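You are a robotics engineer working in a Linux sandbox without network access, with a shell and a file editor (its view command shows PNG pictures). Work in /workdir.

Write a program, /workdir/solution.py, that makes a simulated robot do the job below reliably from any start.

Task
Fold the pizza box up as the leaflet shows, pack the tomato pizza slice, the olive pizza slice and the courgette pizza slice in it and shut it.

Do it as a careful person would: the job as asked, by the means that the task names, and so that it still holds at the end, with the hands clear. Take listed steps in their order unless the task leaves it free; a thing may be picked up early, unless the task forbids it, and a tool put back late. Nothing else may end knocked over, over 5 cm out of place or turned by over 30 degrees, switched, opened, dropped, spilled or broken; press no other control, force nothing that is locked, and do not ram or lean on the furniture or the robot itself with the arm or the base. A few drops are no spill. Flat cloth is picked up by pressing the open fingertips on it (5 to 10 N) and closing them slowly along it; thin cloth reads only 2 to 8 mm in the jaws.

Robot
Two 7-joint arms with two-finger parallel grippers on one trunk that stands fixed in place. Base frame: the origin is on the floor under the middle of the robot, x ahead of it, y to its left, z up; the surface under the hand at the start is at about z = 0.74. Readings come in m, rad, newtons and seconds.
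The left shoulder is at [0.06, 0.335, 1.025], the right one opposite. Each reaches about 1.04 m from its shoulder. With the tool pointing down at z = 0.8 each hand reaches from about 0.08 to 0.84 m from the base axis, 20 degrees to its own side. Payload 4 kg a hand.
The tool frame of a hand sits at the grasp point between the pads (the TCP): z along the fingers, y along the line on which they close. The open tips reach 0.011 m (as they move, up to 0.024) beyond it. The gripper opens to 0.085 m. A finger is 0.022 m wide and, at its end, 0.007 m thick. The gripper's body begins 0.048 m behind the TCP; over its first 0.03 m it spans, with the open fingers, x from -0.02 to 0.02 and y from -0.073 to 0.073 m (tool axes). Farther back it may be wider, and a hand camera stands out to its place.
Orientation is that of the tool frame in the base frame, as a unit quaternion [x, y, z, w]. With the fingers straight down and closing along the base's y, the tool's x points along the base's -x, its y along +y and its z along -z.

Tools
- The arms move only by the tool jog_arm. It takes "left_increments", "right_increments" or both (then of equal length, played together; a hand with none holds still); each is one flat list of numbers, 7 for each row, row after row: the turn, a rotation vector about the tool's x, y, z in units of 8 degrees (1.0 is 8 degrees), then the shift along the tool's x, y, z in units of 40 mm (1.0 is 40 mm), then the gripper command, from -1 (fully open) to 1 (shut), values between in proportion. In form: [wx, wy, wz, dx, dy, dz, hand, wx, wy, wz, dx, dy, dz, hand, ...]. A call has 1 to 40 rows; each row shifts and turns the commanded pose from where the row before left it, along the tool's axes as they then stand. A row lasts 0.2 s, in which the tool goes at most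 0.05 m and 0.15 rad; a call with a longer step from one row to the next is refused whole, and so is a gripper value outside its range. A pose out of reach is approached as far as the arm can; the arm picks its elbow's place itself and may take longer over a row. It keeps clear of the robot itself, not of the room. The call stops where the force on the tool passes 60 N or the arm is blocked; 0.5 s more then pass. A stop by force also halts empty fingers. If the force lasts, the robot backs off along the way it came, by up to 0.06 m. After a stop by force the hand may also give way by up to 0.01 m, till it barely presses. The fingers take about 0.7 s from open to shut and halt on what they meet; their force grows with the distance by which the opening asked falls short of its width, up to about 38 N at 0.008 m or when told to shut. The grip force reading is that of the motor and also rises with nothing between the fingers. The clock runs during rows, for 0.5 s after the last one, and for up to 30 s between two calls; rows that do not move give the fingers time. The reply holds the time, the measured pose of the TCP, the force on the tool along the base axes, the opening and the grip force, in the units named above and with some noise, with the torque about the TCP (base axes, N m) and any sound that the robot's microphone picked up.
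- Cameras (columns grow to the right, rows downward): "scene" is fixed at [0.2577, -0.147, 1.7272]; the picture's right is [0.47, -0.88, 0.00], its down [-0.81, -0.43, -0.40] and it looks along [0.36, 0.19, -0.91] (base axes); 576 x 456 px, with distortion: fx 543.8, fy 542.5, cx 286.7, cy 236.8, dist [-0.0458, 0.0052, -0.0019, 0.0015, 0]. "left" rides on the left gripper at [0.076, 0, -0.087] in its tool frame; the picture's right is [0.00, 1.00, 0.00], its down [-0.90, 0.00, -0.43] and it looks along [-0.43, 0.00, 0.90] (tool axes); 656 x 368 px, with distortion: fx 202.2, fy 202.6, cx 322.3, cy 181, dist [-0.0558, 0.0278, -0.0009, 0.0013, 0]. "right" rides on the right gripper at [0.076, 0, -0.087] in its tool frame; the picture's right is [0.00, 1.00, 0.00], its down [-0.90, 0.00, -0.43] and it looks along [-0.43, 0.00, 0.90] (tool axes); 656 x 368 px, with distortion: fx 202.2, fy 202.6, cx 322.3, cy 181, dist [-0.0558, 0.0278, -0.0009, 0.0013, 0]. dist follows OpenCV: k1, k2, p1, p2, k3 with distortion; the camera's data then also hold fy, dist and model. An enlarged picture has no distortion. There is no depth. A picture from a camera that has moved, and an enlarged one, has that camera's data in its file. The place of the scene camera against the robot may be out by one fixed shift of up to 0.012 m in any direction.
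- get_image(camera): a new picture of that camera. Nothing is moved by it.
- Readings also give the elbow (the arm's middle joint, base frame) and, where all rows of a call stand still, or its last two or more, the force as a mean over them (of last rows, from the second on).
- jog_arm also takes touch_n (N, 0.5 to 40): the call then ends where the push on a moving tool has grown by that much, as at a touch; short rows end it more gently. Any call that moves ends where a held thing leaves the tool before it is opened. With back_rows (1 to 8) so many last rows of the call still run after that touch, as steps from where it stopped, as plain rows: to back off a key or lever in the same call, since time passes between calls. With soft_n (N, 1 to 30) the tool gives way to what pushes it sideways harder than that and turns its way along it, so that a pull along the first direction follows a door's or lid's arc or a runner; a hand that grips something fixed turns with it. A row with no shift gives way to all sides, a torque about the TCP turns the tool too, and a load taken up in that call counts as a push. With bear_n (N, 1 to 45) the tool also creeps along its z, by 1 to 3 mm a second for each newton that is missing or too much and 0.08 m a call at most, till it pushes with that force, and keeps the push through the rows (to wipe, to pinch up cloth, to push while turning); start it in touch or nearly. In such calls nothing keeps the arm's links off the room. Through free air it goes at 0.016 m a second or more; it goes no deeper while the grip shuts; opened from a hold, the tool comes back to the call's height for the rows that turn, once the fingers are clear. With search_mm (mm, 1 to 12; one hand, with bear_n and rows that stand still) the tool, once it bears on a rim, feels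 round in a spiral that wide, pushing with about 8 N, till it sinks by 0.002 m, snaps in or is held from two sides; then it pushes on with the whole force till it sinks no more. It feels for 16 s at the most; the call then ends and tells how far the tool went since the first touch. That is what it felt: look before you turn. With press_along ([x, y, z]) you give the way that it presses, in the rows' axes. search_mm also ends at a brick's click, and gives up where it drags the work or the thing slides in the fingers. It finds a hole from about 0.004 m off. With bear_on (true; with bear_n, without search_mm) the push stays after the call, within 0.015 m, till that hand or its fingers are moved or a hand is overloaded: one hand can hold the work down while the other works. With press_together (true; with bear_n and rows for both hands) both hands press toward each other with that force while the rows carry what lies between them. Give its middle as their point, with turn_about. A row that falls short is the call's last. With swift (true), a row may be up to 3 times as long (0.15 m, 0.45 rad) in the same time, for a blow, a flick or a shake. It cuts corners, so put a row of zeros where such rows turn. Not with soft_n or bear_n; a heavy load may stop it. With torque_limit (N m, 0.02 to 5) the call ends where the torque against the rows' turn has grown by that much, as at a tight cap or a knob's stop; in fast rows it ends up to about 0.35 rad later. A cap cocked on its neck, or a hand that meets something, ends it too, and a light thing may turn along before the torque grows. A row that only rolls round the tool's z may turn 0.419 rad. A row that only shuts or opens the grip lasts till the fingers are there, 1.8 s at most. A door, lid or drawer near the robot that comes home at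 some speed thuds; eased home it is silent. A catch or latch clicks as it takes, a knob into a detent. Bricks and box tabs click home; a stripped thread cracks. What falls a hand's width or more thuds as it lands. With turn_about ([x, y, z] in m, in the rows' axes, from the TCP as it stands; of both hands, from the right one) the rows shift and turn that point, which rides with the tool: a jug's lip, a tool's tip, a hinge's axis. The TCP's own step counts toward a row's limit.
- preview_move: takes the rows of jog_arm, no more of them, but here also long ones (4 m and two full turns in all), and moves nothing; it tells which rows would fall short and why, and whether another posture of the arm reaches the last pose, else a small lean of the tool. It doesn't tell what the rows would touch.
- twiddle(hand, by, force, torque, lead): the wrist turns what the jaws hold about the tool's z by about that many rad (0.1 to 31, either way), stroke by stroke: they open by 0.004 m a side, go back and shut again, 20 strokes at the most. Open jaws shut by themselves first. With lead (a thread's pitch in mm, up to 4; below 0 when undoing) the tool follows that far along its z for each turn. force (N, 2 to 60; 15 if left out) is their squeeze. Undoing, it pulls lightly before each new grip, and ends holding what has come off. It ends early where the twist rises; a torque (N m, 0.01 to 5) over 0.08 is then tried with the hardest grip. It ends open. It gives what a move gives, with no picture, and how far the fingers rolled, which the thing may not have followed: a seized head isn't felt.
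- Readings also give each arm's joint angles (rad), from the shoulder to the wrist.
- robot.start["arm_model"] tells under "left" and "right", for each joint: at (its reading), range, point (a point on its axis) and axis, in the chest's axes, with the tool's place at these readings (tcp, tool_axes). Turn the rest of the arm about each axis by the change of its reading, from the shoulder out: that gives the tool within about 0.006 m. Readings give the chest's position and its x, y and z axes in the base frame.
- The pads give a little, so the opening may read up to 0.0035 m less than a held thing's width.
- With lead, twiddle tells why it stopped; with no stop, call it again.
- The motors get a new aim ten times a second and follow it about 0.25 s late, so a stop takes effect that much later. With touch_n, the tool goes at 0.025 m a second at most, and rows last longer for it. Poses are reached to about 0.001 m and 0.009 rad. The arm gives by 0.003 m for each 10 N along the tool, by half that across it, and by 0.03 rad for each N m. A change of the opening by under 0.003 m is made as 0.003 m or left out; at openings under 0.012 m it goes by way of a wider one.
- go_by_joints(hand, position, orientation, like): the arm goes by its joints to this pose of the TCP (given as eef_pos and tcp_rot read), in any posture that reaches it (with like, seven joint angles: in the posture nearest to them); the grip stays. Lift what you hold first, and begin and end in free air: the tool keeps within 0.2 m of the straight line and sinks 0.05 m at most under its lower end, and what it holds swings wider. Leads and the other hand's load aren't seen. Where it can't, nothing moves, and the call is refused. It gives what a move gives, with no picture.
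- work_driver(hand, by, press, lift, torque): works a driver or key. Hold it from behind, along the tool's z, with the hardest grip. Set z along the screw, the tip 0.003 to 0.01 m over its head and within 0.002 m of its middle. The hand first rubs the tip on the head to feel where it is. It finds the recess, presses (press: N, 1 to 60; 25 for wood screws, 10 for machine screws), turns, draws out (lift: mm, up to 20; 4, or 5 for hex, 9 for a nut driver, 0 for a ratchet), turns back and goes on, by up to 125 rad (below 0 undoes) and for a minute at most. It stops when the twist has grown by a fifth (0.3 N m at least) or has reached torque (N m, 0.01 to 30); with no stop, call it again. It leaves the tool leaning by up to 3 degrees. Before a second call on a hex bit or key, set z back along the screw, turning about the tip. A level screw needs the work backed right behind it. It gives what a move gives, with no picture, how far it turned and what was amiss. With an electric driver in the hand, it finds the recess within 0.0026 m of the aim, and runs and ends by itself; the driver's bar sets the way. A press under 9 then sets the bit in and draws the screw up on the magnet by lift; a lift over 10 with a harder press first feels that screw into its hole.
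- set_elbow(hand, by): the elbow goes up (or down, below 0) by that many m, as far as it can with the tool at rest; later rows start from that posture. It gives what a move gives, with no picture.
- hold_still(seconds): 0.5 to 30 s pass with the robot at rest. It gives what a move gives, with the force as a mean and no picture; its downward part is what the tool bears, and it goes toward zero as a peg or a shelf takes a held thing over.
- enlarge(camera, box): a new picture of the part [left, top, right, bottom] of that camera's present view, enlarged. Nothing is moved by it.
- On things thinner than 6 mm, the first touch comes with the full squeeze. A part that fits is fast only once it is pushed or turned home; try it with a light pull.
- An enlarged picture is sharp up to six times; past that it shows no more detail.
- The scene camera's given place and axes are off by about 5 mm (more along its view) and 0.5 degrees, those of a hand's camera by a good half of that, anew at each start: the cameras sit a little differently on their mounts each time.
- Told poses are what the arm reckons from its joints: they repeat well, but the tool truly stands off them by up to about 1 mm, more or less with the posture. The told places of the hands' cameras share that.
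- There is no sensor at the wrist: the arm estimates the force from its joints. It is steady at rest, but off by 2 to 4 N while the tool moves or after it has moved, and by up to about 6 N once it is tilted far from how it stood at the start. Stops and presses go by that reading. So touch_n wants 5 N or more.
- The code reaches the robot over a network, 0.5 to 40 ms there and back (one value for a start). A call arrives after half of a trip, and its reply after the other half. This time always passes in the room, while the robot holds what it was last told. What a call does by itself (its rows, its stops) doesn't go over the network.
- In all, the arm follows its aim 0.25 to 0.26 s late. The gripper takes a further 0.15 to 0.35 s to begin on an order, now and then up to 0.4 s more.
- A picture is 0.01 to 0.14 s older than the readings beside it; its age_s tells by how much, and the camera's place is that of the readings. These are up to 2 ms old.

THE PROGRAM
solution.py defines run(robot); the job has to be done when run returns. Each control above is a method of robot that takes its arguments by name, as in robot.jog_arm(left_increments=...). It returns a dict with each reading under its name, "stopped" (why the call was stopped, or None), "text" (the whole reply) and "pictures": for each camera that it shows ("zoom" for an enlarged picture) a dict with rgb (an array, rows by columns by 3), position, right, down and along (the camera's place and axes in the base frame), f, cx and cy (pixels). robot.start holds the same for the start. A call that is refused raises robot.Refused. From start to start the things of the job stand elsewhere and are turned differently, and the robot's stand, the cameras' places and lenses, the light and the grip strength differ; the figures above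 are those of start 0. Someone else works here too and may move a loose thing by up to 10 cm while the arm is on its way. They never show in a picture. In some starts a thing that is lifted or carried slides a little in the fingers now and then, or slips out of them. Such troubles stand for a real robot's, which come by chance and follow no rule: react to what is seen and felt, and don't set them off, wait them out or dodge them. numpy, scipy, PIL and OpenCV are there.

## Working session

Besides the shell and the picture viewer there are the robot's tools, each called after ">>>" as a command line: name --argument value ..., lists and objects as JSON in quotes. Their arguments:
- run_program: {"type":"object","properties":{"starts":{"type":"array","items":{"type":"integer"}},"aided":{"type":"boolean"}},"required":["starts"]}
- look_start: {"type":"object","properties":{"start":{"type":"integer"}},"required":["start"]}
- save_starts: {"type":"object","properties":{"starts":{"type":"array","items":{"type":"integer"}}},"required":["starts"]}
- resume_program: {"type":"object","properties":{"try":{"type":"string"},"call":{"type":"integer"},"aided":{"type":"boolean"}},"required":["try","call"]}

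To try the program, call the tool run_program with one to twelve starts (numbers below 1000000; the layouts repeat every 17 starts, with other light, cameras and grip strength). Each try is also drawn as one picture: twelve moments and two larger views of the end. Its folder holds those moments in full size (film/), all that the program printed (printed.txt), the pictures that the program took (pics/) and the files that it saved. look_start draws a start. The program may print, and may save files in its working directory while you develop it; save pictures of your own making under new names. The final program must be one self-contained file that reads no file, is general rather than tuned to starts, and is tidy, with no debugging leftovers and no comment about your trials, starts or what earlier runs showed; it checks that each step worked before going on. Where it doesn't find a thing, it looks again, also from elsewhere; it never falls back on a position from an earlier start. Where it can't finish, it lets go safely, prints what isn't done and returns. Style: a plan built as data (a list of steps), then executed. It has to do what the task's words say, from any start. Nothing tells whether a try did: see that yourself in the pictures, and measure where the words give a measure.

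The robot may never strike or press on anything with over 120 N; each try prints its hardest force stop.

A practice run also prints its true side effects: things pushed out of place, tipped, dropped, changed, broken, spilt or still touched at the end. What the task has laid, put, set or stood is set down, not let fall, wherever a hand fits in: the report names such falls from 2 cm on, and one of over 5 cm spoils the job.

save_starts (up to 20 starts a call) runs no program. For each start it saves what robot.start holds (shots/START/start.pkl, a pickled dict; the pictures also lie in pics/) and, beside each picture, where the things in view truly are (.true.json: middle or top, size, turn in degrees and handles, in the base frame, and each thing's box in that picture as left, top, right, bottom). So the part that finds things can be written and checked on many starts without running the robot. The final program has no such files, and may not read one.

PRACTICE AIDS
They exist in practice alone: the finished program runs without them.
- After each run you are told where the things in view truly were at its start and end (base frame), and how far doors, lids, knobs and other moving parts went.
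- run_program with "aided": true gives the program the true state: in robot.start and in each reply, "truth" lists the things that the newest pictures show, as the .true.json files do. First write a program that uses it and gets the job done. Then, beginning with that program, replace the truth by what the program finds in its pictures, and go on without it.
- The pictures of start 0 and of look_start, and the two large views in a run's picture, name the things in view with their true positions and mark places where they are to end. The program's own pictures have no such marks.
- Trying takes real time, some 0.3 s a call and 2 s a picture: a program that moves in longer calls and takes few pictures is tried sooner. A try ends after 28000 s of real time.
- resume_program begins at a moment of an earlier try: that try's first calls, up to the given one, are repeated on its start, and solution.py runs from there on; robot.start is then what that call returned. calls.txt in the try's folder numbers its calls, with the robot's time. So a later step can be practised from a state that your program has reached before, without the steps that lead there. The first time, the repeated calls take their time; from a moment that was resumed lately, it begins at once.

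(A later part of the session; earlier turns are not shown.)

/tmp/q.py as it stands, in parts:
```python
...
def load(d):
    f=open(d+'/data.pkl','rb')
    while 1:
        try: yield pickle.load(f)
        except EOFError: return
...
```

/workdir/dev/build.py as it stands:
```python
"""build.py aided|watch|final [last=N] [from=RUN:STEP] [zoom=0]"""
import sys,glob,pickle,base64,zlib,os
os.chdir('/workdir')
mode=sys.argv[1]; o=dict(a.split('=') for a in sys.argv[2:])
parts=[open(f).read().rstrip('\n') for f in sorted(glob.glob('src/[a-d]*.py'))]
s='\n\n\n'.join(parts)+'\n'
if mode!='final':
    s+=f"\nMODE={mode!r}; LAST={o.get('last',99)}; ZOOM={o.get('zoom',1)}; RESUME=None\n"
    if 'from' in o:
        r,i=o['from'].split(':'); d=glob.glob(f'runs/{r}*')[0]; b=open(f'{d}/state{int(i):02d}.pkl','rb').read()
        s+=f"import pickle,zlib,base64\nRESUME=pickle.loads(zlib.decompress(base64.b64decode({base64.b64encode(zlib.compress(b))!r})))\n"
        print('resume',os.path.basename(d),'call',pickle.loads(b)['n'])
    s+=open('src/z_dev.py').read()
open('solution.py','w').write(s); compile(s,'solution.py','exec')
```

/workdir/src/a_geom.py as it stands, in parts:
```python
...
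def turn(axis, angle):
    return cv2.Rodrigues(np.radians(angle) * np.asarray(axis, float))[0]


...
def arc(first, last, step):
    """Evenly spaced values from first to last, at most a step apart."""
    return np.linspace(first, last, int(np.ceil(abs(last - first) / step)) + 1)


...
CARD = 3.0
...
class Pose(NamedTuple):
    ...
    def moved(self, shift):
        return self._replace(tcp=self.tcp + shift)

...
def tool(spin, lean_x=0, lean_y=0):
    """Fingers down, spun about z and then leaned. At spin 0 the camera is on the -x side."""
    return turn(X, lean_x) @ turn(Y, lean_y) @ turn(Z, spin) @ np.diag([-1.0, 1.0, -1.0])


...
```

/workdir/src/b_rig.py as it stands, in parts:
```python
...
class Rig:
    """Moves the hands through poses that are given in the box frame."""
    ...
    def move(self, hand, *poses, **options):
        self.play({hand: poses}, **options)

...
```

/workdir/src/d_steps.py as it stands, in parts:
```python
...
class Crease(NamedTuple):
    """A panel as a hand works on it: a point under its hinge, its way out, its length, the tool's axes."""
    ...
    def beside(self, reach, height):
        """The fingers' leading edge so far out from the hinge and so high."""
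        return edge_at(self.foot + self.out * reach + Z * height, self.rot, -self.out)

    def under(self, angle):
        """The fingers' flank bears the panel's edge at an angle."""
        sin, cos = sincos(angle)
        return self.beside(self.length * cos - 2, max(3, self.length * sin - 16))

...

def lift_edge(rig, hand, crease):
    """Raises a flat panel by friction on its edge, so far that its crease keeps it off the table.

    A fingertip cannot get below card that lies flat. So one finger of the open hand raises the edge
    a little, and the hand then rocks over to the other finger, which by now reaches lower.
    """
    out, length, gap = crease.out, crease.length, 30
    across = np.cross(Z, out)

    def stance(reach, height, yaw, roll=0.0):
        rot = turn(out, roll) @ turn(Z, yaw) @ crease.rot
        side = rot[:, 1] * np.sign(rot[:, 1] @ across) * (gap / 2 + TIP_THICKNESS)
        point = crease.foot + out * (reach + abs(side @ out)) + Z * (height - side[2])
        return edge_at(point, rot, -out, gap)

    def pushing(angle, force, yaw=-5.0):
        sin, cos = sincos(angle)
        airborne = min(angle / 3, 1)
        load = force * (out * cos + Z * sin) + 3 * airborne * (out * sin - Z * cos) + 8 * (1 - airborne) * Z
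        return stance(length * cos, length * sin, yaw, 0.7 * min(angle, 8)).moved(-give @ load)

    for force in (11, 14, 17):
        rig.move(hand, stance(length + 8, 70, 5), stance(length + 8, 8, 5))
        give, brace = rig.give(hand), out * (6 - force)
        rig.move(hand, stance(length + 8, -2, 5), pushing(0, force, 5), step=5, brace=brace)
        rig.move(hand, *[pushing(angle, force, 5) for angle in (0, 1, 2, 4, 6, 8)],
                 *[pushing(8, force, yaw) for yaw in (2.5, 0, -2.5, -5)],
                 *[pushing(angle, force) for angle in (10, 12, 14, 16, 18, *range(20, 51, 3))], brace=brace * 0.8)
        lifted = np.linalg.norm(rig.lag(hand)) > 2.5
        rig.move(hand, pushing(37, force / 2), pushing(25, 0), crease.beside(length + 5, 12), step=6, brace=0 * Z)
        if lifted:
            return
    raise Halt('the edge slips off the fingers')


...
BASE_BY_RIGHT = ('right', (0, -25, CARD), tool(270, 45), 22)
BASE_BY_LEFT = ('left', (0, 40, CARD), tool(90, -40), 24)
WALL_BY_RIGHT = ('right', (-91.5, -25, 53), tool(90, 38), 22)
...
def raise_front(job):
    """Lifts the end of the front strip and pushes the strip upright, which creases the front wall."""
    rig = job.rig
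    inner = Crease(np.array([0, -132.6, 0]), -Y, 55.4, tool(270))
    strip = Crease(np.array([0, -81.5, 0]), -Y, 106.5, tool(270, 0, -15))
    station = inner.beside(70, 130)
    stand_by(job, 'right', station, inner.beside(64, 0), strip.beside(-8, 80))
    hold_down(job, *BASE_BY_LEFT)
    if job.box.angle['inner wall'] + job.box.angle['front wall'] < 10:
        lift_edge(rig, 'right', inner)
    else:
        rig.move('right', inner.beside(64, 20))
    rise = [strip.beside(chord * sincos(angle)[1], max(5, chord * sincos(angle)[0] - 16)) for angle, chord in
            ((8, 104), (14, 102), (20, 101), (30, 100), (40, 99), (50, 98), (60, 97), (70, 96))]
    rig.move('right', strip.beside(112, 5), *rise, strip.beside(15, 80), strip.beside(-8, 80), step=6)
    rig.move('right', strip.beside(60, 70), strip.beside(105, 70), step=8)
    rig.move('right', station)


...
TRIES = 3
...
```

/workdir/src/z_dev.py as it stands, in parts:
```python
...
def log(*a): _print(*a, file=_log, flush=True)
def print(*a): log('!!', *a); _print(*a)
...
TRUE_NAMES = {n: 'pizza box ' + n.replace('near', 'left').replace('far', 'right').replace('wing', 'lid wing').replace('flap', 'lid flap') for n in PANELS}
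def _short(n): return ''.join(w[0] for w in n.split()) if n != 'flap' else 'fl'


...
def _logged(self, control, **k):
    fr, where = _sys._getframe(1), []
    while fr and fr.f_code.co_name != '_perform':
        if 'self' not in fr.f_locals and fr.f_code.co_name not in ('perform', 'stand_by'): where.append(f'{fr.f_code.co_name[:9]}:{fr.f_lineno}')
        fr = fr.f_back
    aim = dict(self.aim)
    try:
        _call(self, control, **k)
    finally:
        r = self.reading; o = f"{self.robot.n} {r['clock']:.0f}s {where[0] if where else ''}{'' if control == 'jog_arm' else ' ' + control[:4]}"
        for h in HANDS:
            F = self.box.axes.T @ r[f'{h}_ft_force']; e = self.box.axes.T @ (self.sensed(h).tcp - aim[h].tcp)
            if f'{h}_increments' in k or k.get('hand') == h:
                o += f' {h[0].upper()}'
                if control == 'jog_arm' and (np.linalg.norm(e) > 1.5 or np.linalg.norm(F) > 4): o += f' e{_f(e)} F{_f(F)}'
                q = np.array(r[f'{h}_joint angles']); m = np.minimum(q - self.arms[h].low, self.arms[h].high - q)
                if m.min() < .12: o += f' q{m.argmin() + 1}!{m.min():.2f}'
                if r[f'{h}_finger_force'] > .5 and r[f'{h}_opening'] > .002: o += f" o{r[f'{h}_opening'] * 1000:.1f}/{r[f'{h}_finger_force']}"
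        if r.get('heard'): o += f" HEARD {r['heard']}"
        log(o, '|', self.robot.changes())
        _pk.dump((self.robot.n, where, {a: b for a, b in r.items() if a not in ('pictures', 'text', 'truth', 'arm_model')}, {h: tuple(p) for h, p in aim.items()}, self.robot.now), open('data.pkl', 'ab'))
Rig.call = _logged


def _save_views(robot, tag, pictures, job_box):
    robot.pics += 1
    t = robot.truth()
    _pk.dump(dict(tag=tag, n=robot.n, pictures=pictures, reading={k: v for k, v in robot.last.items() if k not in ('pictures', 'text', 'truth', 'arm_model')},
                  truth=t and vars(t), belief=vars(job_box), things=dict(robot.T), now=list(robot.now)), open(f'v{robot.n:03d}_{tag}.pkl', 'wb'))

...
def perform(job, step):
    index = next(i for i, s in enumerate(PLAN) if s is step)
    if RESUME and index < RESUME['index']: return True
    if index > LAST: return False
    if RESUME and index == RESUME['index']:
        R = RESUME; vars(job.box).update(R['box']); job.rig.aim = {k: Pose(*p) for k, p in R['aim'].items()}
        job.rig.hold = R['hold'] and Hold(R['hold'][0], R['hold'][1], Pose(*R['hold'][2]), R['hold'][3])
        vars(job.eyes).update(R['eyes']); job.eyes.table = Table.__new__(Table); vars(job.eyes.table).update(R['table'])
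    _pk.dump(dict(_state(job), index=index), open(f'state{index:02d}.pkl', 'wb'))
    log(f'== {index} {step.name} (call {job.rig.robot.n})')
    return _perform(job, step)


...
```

```bash
cd /workdir; cat dev/prim.py; for r in 019 020 021 025 029; do echo "--- $r"; diff <(cat dev/lib0.py dev/kin.py dev/prim.py) runs/${r}*/solution.py | grep '^>' | tail -32 | cut -c1-220 | grep -v "CMD=" | tail -24; done 2>/dev/null | tail -75
```

```text
Z=np.array([0,0,1.])
def sc(a): t=np.radians(a); return np.sin(t),np.cos(t)
def wait(w,t,h=[]): w.upd(w.r.hold_still(seconds=t)); w.show(f'wait{t}',h)
def hold(w,h,xy,R,depth,z0=6,g=0):
    P=lambda z,d=(0,0):(lambda t:(t[0],t[1],g))(tip([xy[0]+d[0],xy[1]+d[1],z],R,ext=ext(g)))
    w.go(**{h:[P(z0+10)]},tag='h.above',still=2); F0=w.B.T@w.last[h+'_ft_force']
    w.go(**{h:[P(z0-depth)]},step=5,still=2,tag='h.press'); F=w.B.T@w.last[h+'_ft_force']-F0
    d=F[:2]*0.42
    w.go(**{h:[P(z0-depth,d)]},still=2,tag='h.even'); w.frame()
    p=w.B.T@(w.cmd[h][0]-w.C)
    return lambda v=(0,0,0):[(p+v,R,g)]
def unhold(w,h,up=60):
    p,R=w.meas(h); p=w.B.T@(p-w.C); R=w.B.T@w.cmd[h][1]
    w.go(**{h:[(p+[0,0,3],R),(p+[0,0,up],R)]},step=15,tag='unhold'); w.frame()
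def lift(w,h,hh,H,O,u,L,R,ax,A,half=11):
    O=np.array(O,float);u=np.array(u,float)
    T=lambda a,z:tip(O+u*(a+half)+Z*z,R)
    def P(a,d): s,c=sc(a); return T((L-d)*c,(L-d)*s-2+3*min(a/3,1))
    w.go(**{h:[T(L+8,90),T(L+8,8)]},tag='p.above')
    w.go(**{h:[T(L+8,-2)]},step=5,tag='p.down')
    w.go(**{h:[P(0,ax)],hh:H(u*ax)},step=5,tag='p.in',still=2)
    for B in (A[:len(A)//2],A[len(A)//2:]):
        w.go(**{h:[P(a,ax) for a in B],hh:[H(u*ax*sc(a)[1])[0] for a in B]},step=16,tag='p.lift',still=2)
    w.go(**{h:[P(A[-1]*.75,4),P(A[-1]*.5,0),T(L+5,12),T(L+5,3)],hh:H()},step=6,tag='p.rel',still=2)
    return T
def panel(w,h,hh,H,O,u,L,R,over,dw,ax=9):
    T=lift(w,h,hh,H,O,u,L,R,ax,list(range(2,20,2))+list(range(20,51,3)))
    w.go(**{h:[T(L*sc(a)[1]-2,max(3,L*sc(a)[0]-16)) for a in (20,30,40,50,60,70,80)]},step=8,tag='p.80',still=2)
    def Q(o,r=L-11): s,c=sc(o); return T(r*c+1.5*s,1.5+r*s-1.5*c)
    for d in dw:
        w.go(**{h:[Q(a) for a in list(range(80,over,12))+[over]]},step=12,tag=f'over{over}',still=2)
        wait(w,d)
        w.go(**{h:[Q(a) for a in range(over,70,-12)]+[T(28,L-18)]},step=12,tag='back',still=2)
    w.go(**{h:[T(35,100)]},tag='p.up'); w.frame()
def ear(w,h,sx,sy,R,gend=13,dw=0):
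    g=60; z=25
    def G(x,y,z=z,g=g): return (np.array([sx*(x+30),sy*(y+11),z])-R[:,2]*ext(g),R,g)
    def E(a,r=40):
        s,c=sc(a); return G(100-r*s+1.5*c+14*max(0,min(1,(90-a)/30)),78.2+r*c+1.5*s+2)
    w.go(**{h:[G(130,112,100),G(130,112)]},tag='e.start')
    w.go(**{h:[E(a) for a in range(0,121,15)]+[G(57,42)]},step=12,tag='e.sweep',still=2)
    w.go(**{h:[G(57,42,g=gend)]},tag='e.pinch',still=5)
    if dw: wait(w,dw)
    w.go(**{h:[G(57,42)]},tag='e.open',still=4)
    w.go(**{h:[E(a) for a in (120,100,80,65)]},step=14,tag='e.back',still=2)
    p=E(65)
    w.go(**{h:[(p[0]+[0,0,75],R,g)]},tag='e.up')
FING=np.array([(sx*w_,sy*b,-h) for h,w_,b in [(h,11,np.interp(h,[0,10,30,50],[7,13,14,30])) for h in range(0,51,2)] for sx in(1,-1) for sy in(1,-1)])
def ear2(w,h,sx,sy,R,a0=-45,a1=170,dw=0):
    Fp=FING@R.T; zl=Fp[:,2].min()
    def E(a,gap=0,up=0):
        s,c=sc(a); d=np.array([-sx*s,sy*c,0]); n=np.array([sx*c,sy*s,0])
        z=np.interp(a,[100,150],[28,12])-zl; r=np.interp(a,[100,150],[36,46])
        P=Fp[Fp[:,2]+z<=51]
        return tip(np.array([sx*91.5,sy*78.2,z+up])+d*r+n*(1.5+gap-(P@n).min()),R)
    w.go(**{h:[E(a0,6,70),E(a0,6)]},tag='e.start')
    w.go(**{h:[E(a) for a in range(a0,121,15)]},step=12,tag='e.120',still=2)
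    w.go(**{h:[E(a) for a in (135,150,160,a1)]},step=8,tag='e.over',still=2)
    if dw: wait(w,dw)
    w.go(**{h:[E(a) for a in (160,150,135,120,105,90,75)]+[E(75,4,60)]},step=12,tag='e.back',still=2)
def nudge(w,h,sx,y,R,x=90.5):
    Fp=FING@R.T; n=np.array([sx,0,0]); z=36-Fp[:,2].min(); P=Fp[Fp[:,2]+z<=52]
    N=lambda x,up=0: tip(np.array([0,y,z+up])+n*(x-(P@n).min()),R)
    w.go(**{h:[N(115,60),N(115)]},tag='n.start')
    w.go(**{h:[N(x)]},step=6,tag='n.in',still=2)
    w.go(**{h:[N(112),N(112,60)]},step=10,tag='n.out',still=2)
def front(w,H):
    R=rz(90)@DOWN
    joints(w,'right',tip([0,-210,100],R))
    T=lift(w,'right','left',H,[0,-132.6,0],[0,-1,0],55.4,R,9,list(range(2,20,2))+list(range(20,51,3)))
    T=lambda a,z:tip([0,-81.5-a-11,z],R)
    def P(a,ch): s,c=sc(a); return T(ch*c,max(3,ch*s-16))
    w.go(right=[P(*a) for a in [(8,104),(14,102),(20,101),(30,100),(40,99),(50,98),(60,97),(70,96)]],step=6,tag='f70',still=2)
    w.go(right=[T(15,80),T(-8,80)],step=6,tag='f.90',still=2)
    w.go(right=[T(60,70),T(100,70)],step=8,tag='f.rel',still=2)
def roll(w):
    def C(y,z,lam):
        R=rx(lam)@ry(-20)@rz(90)@DOWN; s,c=sc(lam)
        return tip([10,y+11*c-2.4*s,z+11*s+2.4*c],R)
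    joints(w,'right',C(-200,75,20))
    P=[[(-190,55,20),(-150,58,20),(-125,70,20),(-95,82,20),(-70,83,20)],[(-57,78,20),(-48,71,20)],[(-52,65,20)],[(-53,58,20),(-53,52,20)],[(-55,40,20)],[(-58,32,20)],[(-63,26,10)],[(-69,22,0)],[(-73,20,0)],[(-77,19,0)],[(-81,18,-2)]]
    for i,Q in enumerate(P):
        r=w.go(right=[C(*q) for q in Q],step=8 if i==0 else 4,rstep=.05,tag=f'r{Q[-1]}',still=2)
        for l in w.last['text'].split('\n'):
            if 'ound' in l or 'lick' in l: print(l)
        if i in(3,5,7,10): w.pic('scene','b',[0,-70,40],260)
        if r['stopped']: break
    w.go(right=[C(-50,25,0),C(-50,90,0)],step=6,tag='rel',still=2)
    w.pic('scene','b',[0,-70,40],260)
def comp(w,h):
    t,R,P,A=Kin(MODEL,h).fk(np.array(w.last[h+'_joint angles']))
    J=np.cross(A,t-P).T/1000; Jt=np.cross(A,t+R[:,2]*24-P).T/1000
    return w.B.T@(J@np.diag([1.12,1.1,.88,1.07,4.1,3.1,3.1])@Jt.T+.29*np.outer(R[:,2],R[:,2]))@w.B
def hold2(w,h,xy,R,F,z0):
    w.go(**{h:[tip([*xy,z0+12],R),tip([*xy,z0+1],R)]},tag='h.near')
    C=comp(w,h); F=min(F,27/np.linalg.norm(C[:,2])); p=tip([*xy,z0],R)[0]
    H=lambda f=np.zeros(3):[(p-C@(Z*F+f),R,0)]
    w.go(**{h:H()},step=6,still=2,tag=f'h.press{F:.0f}'); w.frame()
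    w.H=(h,H)
def unhold2(w,h,up=90): unhold(w,h,up)
def lift2(w,h,O,u,L,R,F,A,half=11,Fz=3):
    O=np.array(O,float);u=np.array(u,float)
    T=lambda a,z:tip(O+u*(a+half)+Z*z,R)
    w.go(**{h:[T(L+8,90),T(L+8,8)]},tag='p.above')
    w.go(**{h:[T(L+8,-2)]},step=5,tag='p.down')
    C=comp(w,h)
    def P(a,f): s,c=sc(a); p=T(L*c,L*s); k=min(a/3,1); return (p[0]-C@(f*(u*c+Z*s)+Fz*(u*s-Z*c)*k+Z*4*(1-k)),R)
    hh,H=w.H; k=max(0,F-6)
    w.go(**{h:[P(0,F)],hh:H(-u*k)},step=5,tag='p.in',still=2)
    for B in (A[:len(A)//2],A[len(A)//2:]):
        w.go(**{h:[P(a,F) for a in B],hh:[H(-u*k*sc(a)[1])[0] for a in B]},step=16,tag='p.lift',still=2)
    w.go(**{h:[P(A[-1]*.75,F*.5),P(A[-1]*.5,0),T(L+5,12),T(L+5,3)],hh:H()},step=6,tag='p.rel',still=2)
    return T
def panel2(w,h,O,u,L,R,over,dw,F=15):
    T=lift2(w,h,O,u,L,R,F,list(range(2,20,2))+list(range(20,51,3)))
    w.go(**{h:[T(L*sc(a)[1]-2,max(3,L*sc(a)[0]-16)) for a in (20,30,40,50,60,70,80)]},step=8,tag='p.80',still=2)
    def Q(o,r=L-11): s,c=sc(o); return T(r*c+1.5*s,1.5+r*s-1.5*c)
    w.go(**{h:[Q(a) for a in list(range(80,over,12))+[over]]},step=12,tag=f'over{over}',still=2)
    wait(w,dw,['left','right'])
    w.go(**{h:[Q(a) for a in range(over,70,-12)]+[T(28,L-18)]},step=12,tag='back',still=2)
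    w.go(**{h:[T(35,100)]},tag='p.up'); w.frame()
def lift3(w,h,O,u,L,R0,F,A,g=30,dbg=0):
    O=np.array(O,float);u=np.array(u,float); v=np.cross(Z,u)
    T=lambda a,z:tip(O+u*(a+11)+Z*z,R0); b=g/2+7
    def G(r,z,psi,rho,f=np.zeros(3)):
        M=Rot.from_rotvec(u*np.radians(rho)).as_matrix()@rz(psi); c=[M@(-11*u+s*b*v) for s in(1,-1)]
        return tip(O+u*(r-min(c[0]@u,c[1]@u))+Z*(z-c[0]@Z)-C@f,M@R0,g,ext(g))
    C=np.zeros((3,3))
    w.go(**{h:[G(L+8,60,5,0),G(L+8,8,5,0)]},tag='p.above')
    w.go(**{h:[G(L+8,-2,5,0)]},step=5,tag='p.down')
    C=comp(w,h)
    def P(a,f=F,psi=-5): s,c=sc(a); k=min(a/3,1); return G(L*c,L*s,psi,min(a,8)*.7,f*(u*c+Z*s)+3*(u*s-Z*c)*k+Z*8*(1-k))
    hh,H=w.H; k=max(0,F-6)
    w.go(**{h:[P(0,psi=5)],hh:H(-u*k)},step=5,tag='p.in',still=2)
    w.go(**{h:[P(a,psi=5) for a in(1,2,4,6,8)]},tag='p.8',still=2)
    w.go(**{h:[P(8,psi=p) for p in (2.5,0,-2.5,-5)]},tag='p.walk',still=2)
    for B in (A[:len(A)//2],A[len(A)//2:]):
        w.go(**{h:[P(a) for a in B],hh:[H(-u*k*sc(a)[1])[0] for a in B]},step=16,tag='p.lift',still=2)
    w.go(**{h:[P(A[-1]*.75,F*.5),P(A[-1]*.5,0),T(L+5,12),T(L+5,3)],hh:H()},step=6,tag='p.rel',still=2)
    return T
>     def C(y,z,lam):
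>         R=rx(lam)@ry(-20)@rz(90)@DOWN; s,c=sc(lam)
>         return tip([10,y+11*c-2.4*s,z+11*s+2.4*c],R)
>     for (y,z,l),hy in [((-84,15,-3),8),((-87,12,-4),11),((-90,9,-4),14),((-92,6,-4),16),((-92,2,-4),16)]:
>         r=w.go(right=[C(y,z,l)],left=H((0,hy,-3)),step=3,tag=f'r{y},{z}',still=2); snd(w)
>         if r['stopped']: break
>     w.pic('scene','b',[0,-70,40],260)
>     w.go(right=[C(-72,18,0),C(-50,25,0),C(-50,90,0)],left=H(),step=6,tag='rel',still=2); snd(w)
>     w.pic('scene','b',[0,-70,40],260)
--- 021
>             if not any(x in k for x in('left','right','chest','truth','pictures','text','clock','stopped','arm_model')): o+=f' {k}={r[k]}'
> def snd(w):
>     for l in w.last['text'].split('\n'):
>         if 'ound' in l or 'lick' in l: print(l)
> def run(robot):
>     w=W(robot); w.frame()
>     p=w.B.T@(w.cmd['left'][0]-w.C); RH=w.B.T@w.cmd['left'][1]
>     H=lambda v=(0,0,0):[(p+v,RH,0)]
>     def C(y,z,lam):
>         R=rx(lam)@ry(-20)@rz(90)@DOWN; s,c=sc(lam)
>         return tip([10,y+11*c-2.4*s,z+11*s+2.4*c],R)
>     for (y,z,l),hy in [((-81,8,-2),6),((-80,0,-2),6),((-80,-6,-2),6),((-80,-11,-2),6)]:
>         r=w.go(right=[C(y,z,l)],left=H((0,hy,0)),step=3,tag=f'r{y},{z}',still=2); snd(w)
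>         if r['stopped']: break
>     w.pic('scene','b',[0,-70,40],200)
>     R=w.cmd['right'][1]
>     for f in (38,45):
>         r=robot.jog_arm(right_increments=[0,0,0,0,0,0,1]*12,bear_n=f,bear_on=True,press_along=list(R.T@[0,0,-1.])); w.upd(r); w.show(f'bear{f}'); snd(w); print(r['text'][:300])
>     w.pic('scene','b',[0,-70,40],200)
>     w.cmd['right']=w.meas('right')
>     w.go(right=[C(-72,30,0),C(-50,35,0),C(-50,90,0)],left=H(),step=6,tag='rel',still=2); snd(w)
>     w.pic('scene','b',[0,-70,40],260)
--- 025
>     for l in w.last['text'].split('\n'):
>         if 'ound' in l or 'lick' in l: print(l)
> def run(robot):
>     w=W(robot); w.frame()
>     p=w.B.T@(w.cmd['left'][0]-w.C); RH=w.B.T@w.cmd['left'][1]
>     H=lambda v=(0,0,0):[(p+v,RH,0)]
>     def C(y,z,lam):
>         R=rx(lam)@ry(-15)@rz(90)@DOWN; s,c=sc(lam)
>         return tip([-30,y+11*c-1.8*s,z+11*s+1.8*c],R)
>     P=[([(-190,55,20),(-150,58,20),(-125,70,20),(-95,82,20),(-70,83,20),(-57,78,20),(-48,71,20)],0),([(-52,65,20),(-53,58,20),(-53,52,20),(-55,40,20),(-58,32,20)],0),([(-63,26,10),(-69,22,0),(-73,20,0)],4),([(-79,16,-2
>     for i,(Q,hy) in enumerate(P):
>         r=w.go(right=[C(*q) for q in Q],left=H((0,hy,0)),step=8 if i==0 else 4,rstep=.05,tag=f'r{Q[-1]}',still=2); snd(w)
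>         if r['stopped']: break
>     unhold(w,'left',100); w.show('')
>     RL=rx(-15)@ry(8)@rz(-90)@DOWN
>     joints(w,'left',tip([60,20,130],RL))
>     w.go(left=[tip([60,-75,90],RL),tip([60,-75,66],RL)],tag='above',still=2)
>     w.pic('scene','b',[0,-70,40],260)
>     for z in (55,51,47,43,39,35):
>         w.go(left=[tip([60,-75,z],RL)],step=3,tag=f'z{z}',still=2); snd(w)
>     w.pic('scene','b',[0,-70,40],260)
>     w.go(left=[tip([60,-75,100],RL)],step=6,tag='up',still=2); snd(w)
>     w.go(right=[C(-72,5,0),C(-50,25,0),C(-50,90,0)],step=6,tag='rel',still=2); snd(w)
>     w.pic('scene','b',[0,-70,40],260)
--- 029
>             if not any(x in k for x in('left','right','chest','truth','pictures','text','clock','stopped','arm_model')): o+=f' {k}={r[k]}'
> def snd(w):
>     for l in w.last['text'].split('\n'):
>         if 'ound' in l or 'lick' in l: print(l)
> def run(robot):
>     w=W(robot); w.frame(); w.g['right']=0
>     print(robot.start['text'][:1500])
>     R=ry(-15)@DOWN
>     G=lambda z,g,y=-78.2:(np.array([-30,y,z])-R[:,2]*ext(10),R,g)
>     RL=w.B.T@w.cmd['left'][1]; p=w.B.T@(w.cmd['left'][0]-w.C)
>     for dz in (8,16,24,32,24,16,8,0):
>         w.go(left=[(p+[0,0,dz],RL)],right=[G(9,0)],step=4,tag=f'dz{dz}',still=3); snd(w)
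>     w.go(right=[G(9,15)],tag='open',still=4); snd(w)
>     w.go(right=[G(9,40)],tag='open',still=4); snd(w)
>     w.go(right=[G(110,40)],tag='up',still=2); snd(w)
>     unhold(w,'left',60); snd(w)
>     w.pic('scene','b',[0,-70,40],260)
```

```bash
cd /workdir; cut -c1-200 runs/019*/log.txt | tail -42; echo; cut -c1-200 runs/029*/log.txt; python3 - <<'E'
import pickle
f=open('runs/051_start0/data.pkl','rb')
while 1:
    try: n,w,r,a,T=pickle.load(f)
    except EOFError: break
    if 146<=n<=168: print(n,w[0],[T.get('pizza box '+k,{}).get('now') for k in('front wall','wall top','inner wall')])
E
```

```text
124 h.above l: e0.5,0.0,-0.6 F1.0,0.5,-0.1  | 
126 h.press l: e0.5,0.1,19.4 r0.9 F-7.2,3.7,35.0  | lbe=84.7
128 h.even l: e3.9,-1.1,19.5 r1.1 F-0.6,0.4,33.3  | 
136 joints r: e-0.5,-0.4,-0.3 F1.6,1.1,1.8  | box=592,226,0.0,0
137 e.start r: e0.2,0.8,0.4 F0.1,1.2,1.2  | 
141 e.120 r: e0.2,0.2,0.2 F-0.5,1.6,-1.1  | fw=0 lfe=115.9 ls=91.3
144 e.over r: e0.4,0.7,0.4 F1.0,2.3,-0.7  | lfe=165.7 ls=86.0
148 e.back r: e-0.1,0.8,0.2 F-0.2,0.8,1.0  | lfe=86.3 ls=85.4
150 n.start r: e0.3,0.7,-0.4 F-0.7,2.1,1.3  | 
152 n.in r: e-1.1,0.6,0.1 F-3.2,1.1,-1.1  | ls=91.9
154 n.out r: e-0.6,0.5,-0.1 F0.1,2.8,-0.1  | ls=91.4
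164 joints r: e0.2,-0.1,-0.2 F-0.7,1.4,-1.5  | 
165 e.start r: e1.0,-0.2,-0.4 F-0.5,1.6,-1.6  | 
170 e.120 r: e0.6,-0.5,0.7 F1.4,2.4,-1.7  | rfe=117.0 rs=91.2
172 e.over r: e0.2,-0.4,0.5 F-0.9,2.1,-1.5  | rfe=165.1 rs=80.1
177 e.back r: e0.6,-0.6,-0.4 F-0.3,0.4,-1.7  | rfe=85.9
178 n.start r: e0.3,-0.9,0.3 F0.9,1.5,-2.5  | 
180 n.in r: e1.0,-0.9,0.2 F-0.3,2.2,-2.1  | rs=91.3
183 n.out r: e0.7,-0.4,1.0 F-0.8,2.2,-0.6  | rs=88.5
194 joints r: e0.5,-0.3,-0.6 F0.0,1.8,0.6  | lfe=86.2 rbe=88.3
195 p.above r: e-0.4,-0.3,0.1 F-0.2,0.0,-0.1  | 
196 p.down r: e0.3,0.1,1.8 F-0.1,1.8,4.3  | 
198 p.in l: e3.5,7.5,19.5 F-4.8,12.4,34.1 r: e0.8,-9.1,2.1 r0.8 F-6.0,-11.5,6.4  | 
201 p.lift l: e3.9,6.8,19.7 F-4.5,12.3,34.2 r: e1.6,-10.2,-2.4 r1.2 F-1.0,-11.2,0.7  | fw=3.0 iw=4.7 wt=5.1 box=593,226,0.0,0
204 p.lift l: e4.1,4.4,19.7 F-3.1,7.8,33.7 r: e2.5,-4.9,1.4 F1.4,-5.2,2.7  | fw=0 iw=39.5 wt=16.4 box=593,226,1.0,0
207 p.rel l: e4.1,-1.2,19.7 r1.0 F0.3,0.1,33.2 r: e0.6,-0.5,0.5 F0.6,1.4,1.1  | fw=0.7 iw=16.7 wt=3.9
212 f70 r: e0.8,-1.6,2.0 F-0.1,-0.6,2.7  | fw=47.7 iw=35.1 lfe=86.8 ls=89.7 wt=14.7 box=593,227,1.0,0
214 f.90 r: e0.0,-0.5,1.6 F-0.0,-0.1,2.8  | fw=83.4 iw=28.1 lfe=89.2 ls=89.4 rfe=89.0 rs=87.6 wt=11.1
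218 f.rel r: e0.2,-0.3,0.3 F0.8,1.8,-0.1  | fw=39.7 iw=17.0 lfe=86.3 rfe=85.9 wt=4.2
221 joints r: e-0.0,-0.1,-0.6 F-1.8,1.2,-2.7  | 
226 r(-70, 83, 20) r: e0.1,0.2,0.1 F0.4,-0.3,0.2  | fw=90.5 iw=30.6 lfe=90.1 ls=89.0 rfe=90.1 rs=87.1 wt=13.0
229 r(-48, 71, 20) r: e0.4,-1.0,0.3 F0.6,-2.7,1.1  | iw=41.5 wt=25.7
230 r(-52, 65, 20) r: e-0.6,2.4,3.7 F1.8,3.2,4.6  | iw=44.1 lfe=90.0 rfe=90.0 wt=25.5
232 r(-53, 52, 20) r: e-0.7,2.2,3.9 F-0.7,1.9,4.5  | fw=87.9 iw=68.0 lfe=89.5 rfe=89.4 wt=28.9
233 r(-55, 40, 20) r: e-0.6,2.5,3.3 F0.7,1.2,4.6  | fw=89.4 iw=92.2 lfe=89.6 rfe=89.6
235 r(-58, 32, 20) r: e-0.8,2.3,2.7 F-1.3,1.0,2.6  | fw=86.9 iw=108.8 lfe=89.4 rfe=89.3 rs=87.2 wt=28.3
237 r(-63, 26, 10) r: e-1.1,3.2,2.7 F0.6,2.4,0.6  | fw=89.1 iw=121.5 lfe=89.5 rfe=89.5 rs=87.8 wt=27.7
238 r(-69, 22, 0) r: e-1.5,4.4,2.7 F2.0,6.6,3.2  | fw=90.5 iw=129.7 lfe=90.0 rfe=89.8 rs=88.1 wt=29.1
240 r(-73, 20, 0) r: e-1.8,6.4,3.6 r0.9 F1.6,8.0,1.6  | iw=128.9 lfe=89.9 ls=89.1 rs=88.3 wt=34.4
241 r(-77, 19, 0) r: e-1.7,8.3,3.4 r1.1 F1.9,11.7,2.0  | fw=90.6 iw=127.6 ls=89.3 rfe=89.9 rs=88.6 wt=40.4 box=593,226,0.0,0
242 r(-81, 18, -2) r: e-2.4,9.3,3.3 r1.2 F2.4,13.2,0.9  | iw=126.2 lfe=90.0 ls=89.4 rs=88.7 wt=45.8
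246 rel r: e-0.1,-0.2,0.9 F1.7,0.4,-2.4  | fw=51.9 iw=73.8 lfe=86.9 rfe=86.2 rs=88.5 wt=20.3

clock: 291.4
left_eef_pos: [0.664, 0.1547, 0.817]
left_tcp_rot: [0.703, 0.694, -0.141, 0.059]
left_ft_force: [-5.8, 3.0, 40.0]
left_mean force: [-5.94, 3.03, 40.06]
left_ft_torque: [-0.74, 0.49, 0.21]
left_opening: 0.0
left_finger_force: 10.7
left_joint angles: [0.15, 1.028, 0.038, 0.97, -0.349, 1.244, -1.557]
left_elbow: [0.4171, 0.281, 1.242]
right_eef_pos: [0.5647, 0.1285, 0.773]
right_tcp_rot: [-0.077, 0.988, 0.011, 0.13]
right_ft_force: [-2.5, 0.6, -1.2]
right_mean force: [-2.52, 0.84, -1.16]
right_ft_torque: [0.16, -0.24, -0.03]
right_opening: 0.0113
right_finger_force: 12.9
right_joint angles: [0.372, 1.337, -1.227, 1.133, -1.676, -1.299, -1.33]
right_elbow: [0.4438, -0.1909, 1.128]
right joints allow a turn about the tool's z of: [1.745, -4.363]
chest position: [-0.0009, -0.0, 1.0249]
chest axes: [[1.0, 0.0, 0.001], [0.0, 1.0, 0.0001], [-0.001, -0.0001, 1.0]]
293 dz8 l: e5.8,-3.9,21.9 r1.6 F-0.5,0.5,29.0 r: e-0.5,-0.2,0.4 F-2.8,0.8,0.3 o9.3/21.0  | fw=90.0 iw=107.9 lbe=84.7 ls=89.4 rbe=88.3 rfe=89.6 rs=88.4 wt=72.3 box=589,211,9.0,0
295 dz16 l: e5.8,-3.9,14.0 r1.4 F2.5,-1.0,18.4 r: e-0.5,-0.2,0.4 F-3.4,0.5,0.4 o9.3/20.7  | iw=107.7 rs=88.5 wt=72.5
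296 dz24 l: e4.0,-1.3,5.8 r0.7 F3.8,-0.9,7.4 r: e-0.4,-0.3,0.4 F-3.9,0.3,0.4 o9.3/21.1  | 
299 dz32 l: e1.0,-0.4,-0.6 F1.7,-1.1,-0.8 r: e0.4,-1.0,0.4 F0.2,1.6,0.6 o9.3/20.8  | fw=89.9 iw=107.9 wt=72.3 box=590,210,9.0,0
300 dz24 l: e1.5,-0.7,4.9 F-0.4,0.6,7.4 r: e0.6,-1.0,0.4 F0.7,1.3,0.2 o9.3/20.8  | box=591,210,9.0,0
302 dz16 l: e1.8,-0.9,12.6 r0.8 F-4.1,2.6,17.9 r: e0.8,-1.3,0.3 F2.5,0.6,0.3 o9.3/21.1  | iw=107.5 wt=72.7
303 dz8 l: e2.2,-1.1,20.6 r1.3 F-8.1,5.2,29.6 r: e1.1,-1.6,0.3 F2.9,0.0,0.2 o9.3/20.8  | bw=-0.6 fw=89.8 iw=106.7 wt=73.5
305 dz0 l: e2.9,-1.5,27.6 r1.7 F-10.5,6.6,39.1 r: e1.6,-1.9,0.3 F4.2,0.2,0.3 o9.3/21.3  heard=click, click | bw=-0.7 fw=89.6 iw=100.1 rs=88.8 wt=80.4 box=592,210,9.0,0
heard: click, click
308 open r: e2.1,-1.6,-0.2 F-0.3,1.6,-0.9 o15.7/0.0  | bw=-1.1 fw=89.5 iw=85.4 ls=89.8 rs=89.8 wt=95.0 box=593,209,9.0,1
310 open r: e2.1,-1.6,-0.3 F-0.4,1.9,-1.2 o40.3/0.1  | bw=0 wt=95.1 box=594,209,9.0,0
311 up r: e0.7,-0.7,0.9 F0.5,1.2,-1.3 o40.3/0.0  | 
313 unhold l: e0.6,0.0,-0.3 F0.2,0.5,-1.4  | iw=85.8 wt=93.3
146 lift_edge:681 [0.0, -0.0, 0.0]
147 lift_edge:682 [-0.0, 20.6, 33.3]
148 lift_edge:686 [0.4, 7.0, 13.3]
149 raise_fro:846 [77.4, 21.4, 29.9]
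150 raise_fro:847 [36.6, 9.5, 15.4]
151 raise_fro:848 [36.6, 9.5, 15.4]
155 lock_fron:863 [36.6, 9.5, 15.4]
156 roll:859 [90.5, 31.4, 34.9]
157 roll:859 [84.9, 79.8, 48.7]
158 roll:859 [88.7, 88.9, 73.9]
159 roll:859 [88.7, 88.5, 74.6]
160 lock_fron:871 [88.7, 87.4, 75.7]
161 lock_fron:871 [88.7, 87.4, 75.7]
162 lock_fron:871 [88.7, 87.4, 75.7]
163 lock_fron:872 [88.7, 87.4, 75.7]
164 lock_fron:873 [88.7, 87.9, 75.3]
165 roll:859 [83.0, 70.2, 57.4]
166 lock_fron:875 [82.9, 70.1, 57.4]
167 lock_fron:876 [87.3, 80.7, 65.2]
168 lock_fron:877 [50.4, 50.9, 43.6]
```

```bash
cd /workdir; tail -22 runs/022*/solution.py | cut -c1-250 | grep -v CMD=; cut -c1-200 runs/022*/log.txt; tail -14 runs/023*/solution.py | cut -c1-250 | grep -v CMD=;  cut -c1-200 runs/023*/log.txt; python3 - <<'E'
import pickle
f=open('runs/051_start0/data.pkl','rb')
while 1:
    try: n,w,r,a,T=pickle.load(f)
    except EOFError: break
    if n in(243,244,245,246,252,253,281,282): print(n,w[0],[T.get('pizza box '+k,{}).get('now') for k in('front wall','wall top','inner wall')])
E
```

```text
        if i in(3,5,7,10): w.pic('scene','b',[0,-70,40],260)
        if r['stopped']: break
    w.go(right=[C(-50,25,0),C(-50,90,0)],step=6,tag='rel',still=2)
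    w.pic('scene','b',[0,-70,40],260)
def snd(w):
    for l in w.last['text'].split('\n'):
        if 'ound' in l or 'lick' in l: print(l)
def run(robot):
    w=W(robot); w.frame()
    p=w.B.T@(w.cmd['left'][0]-w.C); RH=w.B.T@w.cmd['left'][1]
    H=lambda v=(0,0,0):[(p+v,RH,0)]
    def C(y,z,lam):
        R=rx(lam)@ry(-20)@rz(90)@DOWN; s,c=sc(lam)
        return tip([10,y+11*c-2.4*s,z+11*s+2.4*c],R)
    P=[[(-190,55,20),(-150,58,20),(-125,66,10),(-105,72,5),(-90,72,0)],[(-78,67,0)],[(-70,60,0)],[(-66,54,0)],[(-64,46,0)],[(-64,38,0)],[(-65,31,0)],[(-63,24,0)],[(-68,18,0)],[(-74,15,0)],[(-79,12,0)],[(-84,10,-2)]]
    for i,Q in enumerate(P):
        r=w.go(right=[C(*q) for q in Q],left=H((0,[-4,-5,-3,0,0,0,0,0,3,5,7,9][i],0)),step=8 if i==0 else 3,rstep=.05,tag=f'r{Q[-1]}',still=2); snd(w)
        if i in(2,5,11): w.pic('scene','b',[0,-70,40],260)
        if r['stopped']: break
    w.go(right=[C(-50,25,0),C(-50,90,0)],left=H(),step=6,tag='rel',still=2)
    w.pic('scene','b',[0,-70,40],260)
226 r(-90, 72, 0) l: e4.3,2.6,19.5 F-2.7,5.8,33.1 r: e0.5,-2.1,0.3 F-1.1,-4.2,0.9  | fw=90.5 iw=25.1 lbe=84.7 lfe=90.1 ls=89.0 rbe=88.3 rfe=90.1 rs=87.1 wt=11.3 box=593,226,1.0,0
228 r(-78, 67, 0) l: e4.3,3.5,19.5 F-1.5,6.8,33.1 r: e1.8,-2.8,2.4 F-1.7,-5.0,2.7  | fw=90.6 iw=35.6 lfe=91.4 ls=88.9 rfe=91.4 rs=87.0 wt=23.7
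229 r(-70, 60, 0) l: e4.4,1.6,19.5 r0.8 F-2.1,5.0,33.0 r: e1.1,-1.1,2.8 F-1.0,-0.9,1.8  | iw=35.5 wt=42.1
231 r(-66, 54, 0) l: e4.3,-1.3,19.5 r1.1 F0.1,0.5,32.2 r: e1.1,-1.7,3.5 F1.3,-0.5,1.9  | iw=35.4 rfe=91.5 wt=51.7
232 r(-64, 46, 0) l: e4.3,-1.3,19.5 r1.1 F0.3,0.7,32.0 r: e1.5,-0.8,7.6 F0.1,-2.7,8.7  | iw=32.5 rfe=92.4 rs=87.1 wt=62.5
234 r(-64, 38, 0) l: e4.3,-1.3,19.5 r1.1 F0.1,0.5,32.0 r: e0.7,1.5,6.6 F1.4,0.3,7.3  | fw=90.5 iw=31.4 lfe=91.2 ls=89.3 rfe=92.9 rs=89.3 wt=89.9
236 r(-65, 31, 0) l: e4.3,-1.3,19.5 r1.1 F0.2,0.7,32.1 r: e0.4,3.5,8.0 F-0.4,2.9,9.3  | iw=34.5 lfe=90.4 ls=90.1 rfe=91.9 rs=90.3 wt=97.9
237 r(-63, 24, 0) l: e4.3,-1.3,19.5 r1.1 F0.3,0.6,32.0 r: e-0.3,3.1,5.0 F1.1,5.1,5.7  | iw=48.3 lfe=90.0 rfe=90.7 wt=98.2
238 r(-68, 18, 0) l: e4.3,-4.2,19.5 r1.3 F1.2,-2.7,31.7 r: e-1.0,5.0,6.2 F1.8,6.2,6.6  | fw=90.3 iw=58.8 lfe=89.8 rfe=89.8
240 r(-74, 15, 0) l: e4.3,-6.1,19.5 r1.5 F2.0,-5.8,31.4 r: e-1.1,9.4,9.2 r1.2 F0.8,13.0,8.3  | fw=89.1 iw=61.4 lfe=89.6 rfe=89.6 wt=97.4
241 r(-79, 12, 0) l: e4.3,-8.1,19.5 r1.7 F2.6,-9.0,31.2 r: e-1.6,13.4,11.9 r2.0 F5.5,18.9,8.3  | fw=88.8 iw=62.2 lfe=89.5 rfe=89.5 wt=97.2 box=593,226,0.0,0
243 r(-84, 10, -2) l: e4.1,-10.2,19.4 r2.0 F3.4,-12.7,31.0 r: e-2.1,17.8,14.2 r2.8 F8.1,24.7,7.8  | iw=62.6 wt=96.9
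247 rel l: e4.1,-1.6,19.5 r1.1 F0.7,0.5,32.5 r: e0.2,0.1,1.1 F-1.9,3.5,0.7  | fw=52.0 iw=34.0 lfe=87.5 rfe=86.2 rs=88.5 wt=56.5
    w=W(robot); w.frame()
    p=w.B.T@(w.cmd['left'][0]-w.C); RH=w.B.T@w.cmd['left'][1]
    H=lambda v=(0,0,0):[(p+v,RH,0)]
    def C(y,z,lam):
        R=rx(lam)@ry(-20)@rz(90)@DOWN; s,c=sc(lam)
        return tip([10,y+11*c-2.4*s,z+11*s+2.4*c],R)
    P=[([(-57,19,0),(-54,12,0)],0),([(-62,13,0)],3),([(-68,16,0)],5),([(-74,20,0)],7),([(-80,23,-2)],9),([(-85,23,-3)],9),([(-84,12,-3)],8),([(-83,4,-3)],7),([(-82,-3,-3)],6),([(-82,-10,-3)],6)]
    for i,(Q,hy) in enumerate(P):
        r=w.go(right=[C(*q) for q in Q],left=H((0,hy,0)),step=3,rstep=.05,tag=f'r{Q[-1]}',still=2); snd(w)
        if r['stopped']: break
    w.pic('scene','b',[0,-70,40],260)
    w.go(right=[C(-72,5,0),C(-50,25,0),C(-50,90,0)],left=H(),step=6,tag='rel',still=2); snd(w)
    w.pic('scene','b',[0,-70,40],260)
239 r(-54, 12, 0) l: e4.3,-1.3,19.5 r1.1 F0.3,0.6,32.3 r: e0.1,2.3,3.3 F0.7,2.3,3.4  | fw=90.4 iw=50.5 lbe=84.7 lfe=89.9 ls=90.1 rbe=88.3 rfe=89.9 rs=90.3 wt=97.7 box=593,226,1.0,0
241 r(-62, 13, 0) l: e4.3,-4.2,19.5 r1.3 F0.9,-2.5,31.9 r: e-1.5,3.5,0.4 F0.7,6.3,-1.3  | fw=90.1 iw=59.8 lfe=89.7 rfe=89.7 wt=97.6
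242 r(-68, 16, 0) l: e4.4,-6.1,19.5 r1.5 F1.9,-5.8,31.6 r: e-2.7,6.5,0.4 r0.9 F-0.9,9.4,-1.8  | fw=88.8 iw=62.6 lfe=89.5 rfe=89.6 wt=96.8 box=593,226,0.0,0
244 r(-74, 20, 0) l: e4.4,-8.1,19.5 r1.7 F2.6,-9.0,31.2 r: e-4.6,10.3,1.1 r1.4 F-0.6,16.7,-2.8  | iw=63.0 rfe=89.5 wt=96.6
245 r(-80, 23, -2) l: e4.3,-10.1,19.4 r1.9 F3.6,-12.3,31.1 r: e-5.9,14.0,2.1 r2.0 F1.1,20.4,-3.1  | iw=63.5 wt=96.2
246 r(-85, 23, -3) l: e4.1,-10.4,19.4 r2.0 F1.9,-12.6,31.5 r: e-6.9,17.4,4.6 r2.4 F3.3,25.0,-1.7  | iw=64.0 wt=95.9
248 r(-84, 12, -3) l: e4.0,-9.5,19.4 r1.8 F3.3,-10.8,30.7 r: e-7.0,16.5,15.5 r1.9 F-3.1,17.6,13.1  | iw=64.2 wt=95.8
249 r(-83, 4, -3) l: e4.1,-8.5,19.4 r1.7 F1.7,-9.4,31.1 r: e-5.7,17.0,18.7 r2.2 F-1.6,19.3,16.6  | wt=95.7
251 r(-82, -3, -3) l: e4.0,-7.6,19.5 r1.6 F2.4,-7.7,31.0 r: e-4.9,18.0,20.7 r2.4 F-2.8,20.0,19.8  | iw=64.6 wt=95.5
252 r(-82, -10, -3) l: e4.0,-7.6,19.5 r1.6 F2.4,-7.8,30.9 r: e-4.4,19.4,22.9 r2.7 F-3.0,21.3,20.7  | iw=65.3 wt=95.0
257 rel l: e3.8,-2.0,19.6 r1.0 F-1.1,0.0,32.6 r: e0.2,-0.3,-0.1 F-0.7,2.2,0.4  | fw=52.0 iw=37.0 lfe=87.4 rfe=86.2 rs=88.5 wt=56.4
243 lock_fron:876 [0.9, 85.3, 94.1]
244 lock_fron:877 [5.4, 87.1, 96.8]
245 lock_fron:880 [11.8, 86.8, 97.0]
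246 lock_fron:881 [12.0, 86.8, 97.1]
252 lock_fron:885 [14.1, 85.6, 97.4]
253 lock_fron:886 [18.7, 50.7, 57.3]
281 lock_fron:876 [0.0, 72.3, 97.7]
282 lock_fron:877 [-0.0, 73.5, 101.8]
```

```bash
cd /workdir; python3 - <<'E'
s=open('src/z_dev.py').read()
s=s.replace("""if n != 'flap' else 'fl'""","""if n not in ('flap', 'far wing') else n[:2] + n[-1]""")
s=s.replace('''Rig.call = _logged
''','''Rig.call = _logged
_move = Rig.move
def _split(self, hand, *poses, **options):
    if _sys._getframe(1).f_code.co_name in SPLIT:
        for i in range(0, len(poses), SPLIT[_sys._getframe(1).f_code.co_name]): _move(self, hand, *poses[i:i + SPLIT[_sys._getframe(1).f_code.co_name]], **options)
    else: _move(self, hand, *poses, **options)
Rig.move = _split
''')
s=s.replace("not in ('perform', 'stand_by')","not in ('perform', 'stand_by', 'roll')")
s=s.replace("    log(f'== {index}","    globals()['TRIES'] = globals()['HALTS'] = ONCE or TRIES\n    log(f'== {index}")
open('src/z_dev.py','w').write(s)
s=open('dev/build.py').read()
s=s.replace("; RESUME=None","; ONCE={o.get('once',0)}; SPLIT={ {k[:-1]:int(k[-1]) for k in o.get('split','').split(',') if k} }; RESUME=None")
open('dev/build.py','w').write(s)

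s=open('src/d_steps.py').read()
s=s.replace("def lift_edge(rig, hand, crease):","def lift_edge(rig, hand, crease, peak=50, thrust=0):")
s=s.replace('''    def stance(reach, height, yaw, roll=0.0):
        rot = turn(out, roll) @''','''    def stance(reach, height, yaw, roll=0.0, lean=0.0):
        rot = turn(across, -lean) @ turn(out, roll) @''')
s=s.replace('''        airborne = min(angle / 3, 1)
        load = force * (out * cos + Z * sin) + 3 * airborne * (out * sin - Z * cos) + 8 * (1 - airborne) * Z
        return stance(length * cos, length * sin, yaw, 0.7 * min(angle, 8)).moved(-give @ load)
''','''        airborne, force = min(angle / 3, 1), force + np.interp(angle, [10, 18], [0, max(thrust - force, 0)])
        load = force * (out * cos + Z * sin) + 3 * airborne * (out * sin - Z * cos) + 8 * (1 - airborne) * Z
        lean = np.interp(angle, [25, 55], [0, 20]) if thrust else 0
        return stance(length * cos, length * sin, yaw, 0.7 * min(angle, 8), lean).moved(-give @ load)
''')
s=s.replace('''(10, 12, 14, 16, 18, *range(20, 51, 3))], brace=brace * 0.8)''','''(10, 12, 14, 16, 18, *arc(20, peak, 3))],
                 brace=out * (6 - max(force, thrust)) * 0.8)''')
s=s.replace('''rig.move(hand, pushing(37, force / 2), pushing(25, 0), crease.beside(length + 5, 12), step=6, brace=0 * Z)''',
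'''rig.move(hand, *[crease.under(angle).moved(out * 3) for angle in arc(peak - 10, 20, 12)],
                 crease.beside(length + 5, 12), step=6, brace=0 * Z)''')
s=s.replace("BASE_BY_LEFT = ('left', (0, 40, CARD), tool(90, -40), 24)","BASE_BY_LEFT = ('left', (0, 45, CARD), tool(90, -40), 32)")
s=s.replace('''Crease(np.array([0, -132.6, 0]), -Y, 55.4, tool(270))''','''Crease(np.array([0, -139.3, 0]), -Y, 48.7, tool(270))''')
s=s.replace("lift_edge(rig, 'right', inner)","lift_edge(rig, 'right', inner, 62, 19)")
open('src/d_steps.py','w').write(s)
E
python3 dev/build.py aided from=051:10 last=10 once=1 split=lift_edge5,raise_front3 zoom=0
```

```text
resume 051_start0 call 143
```

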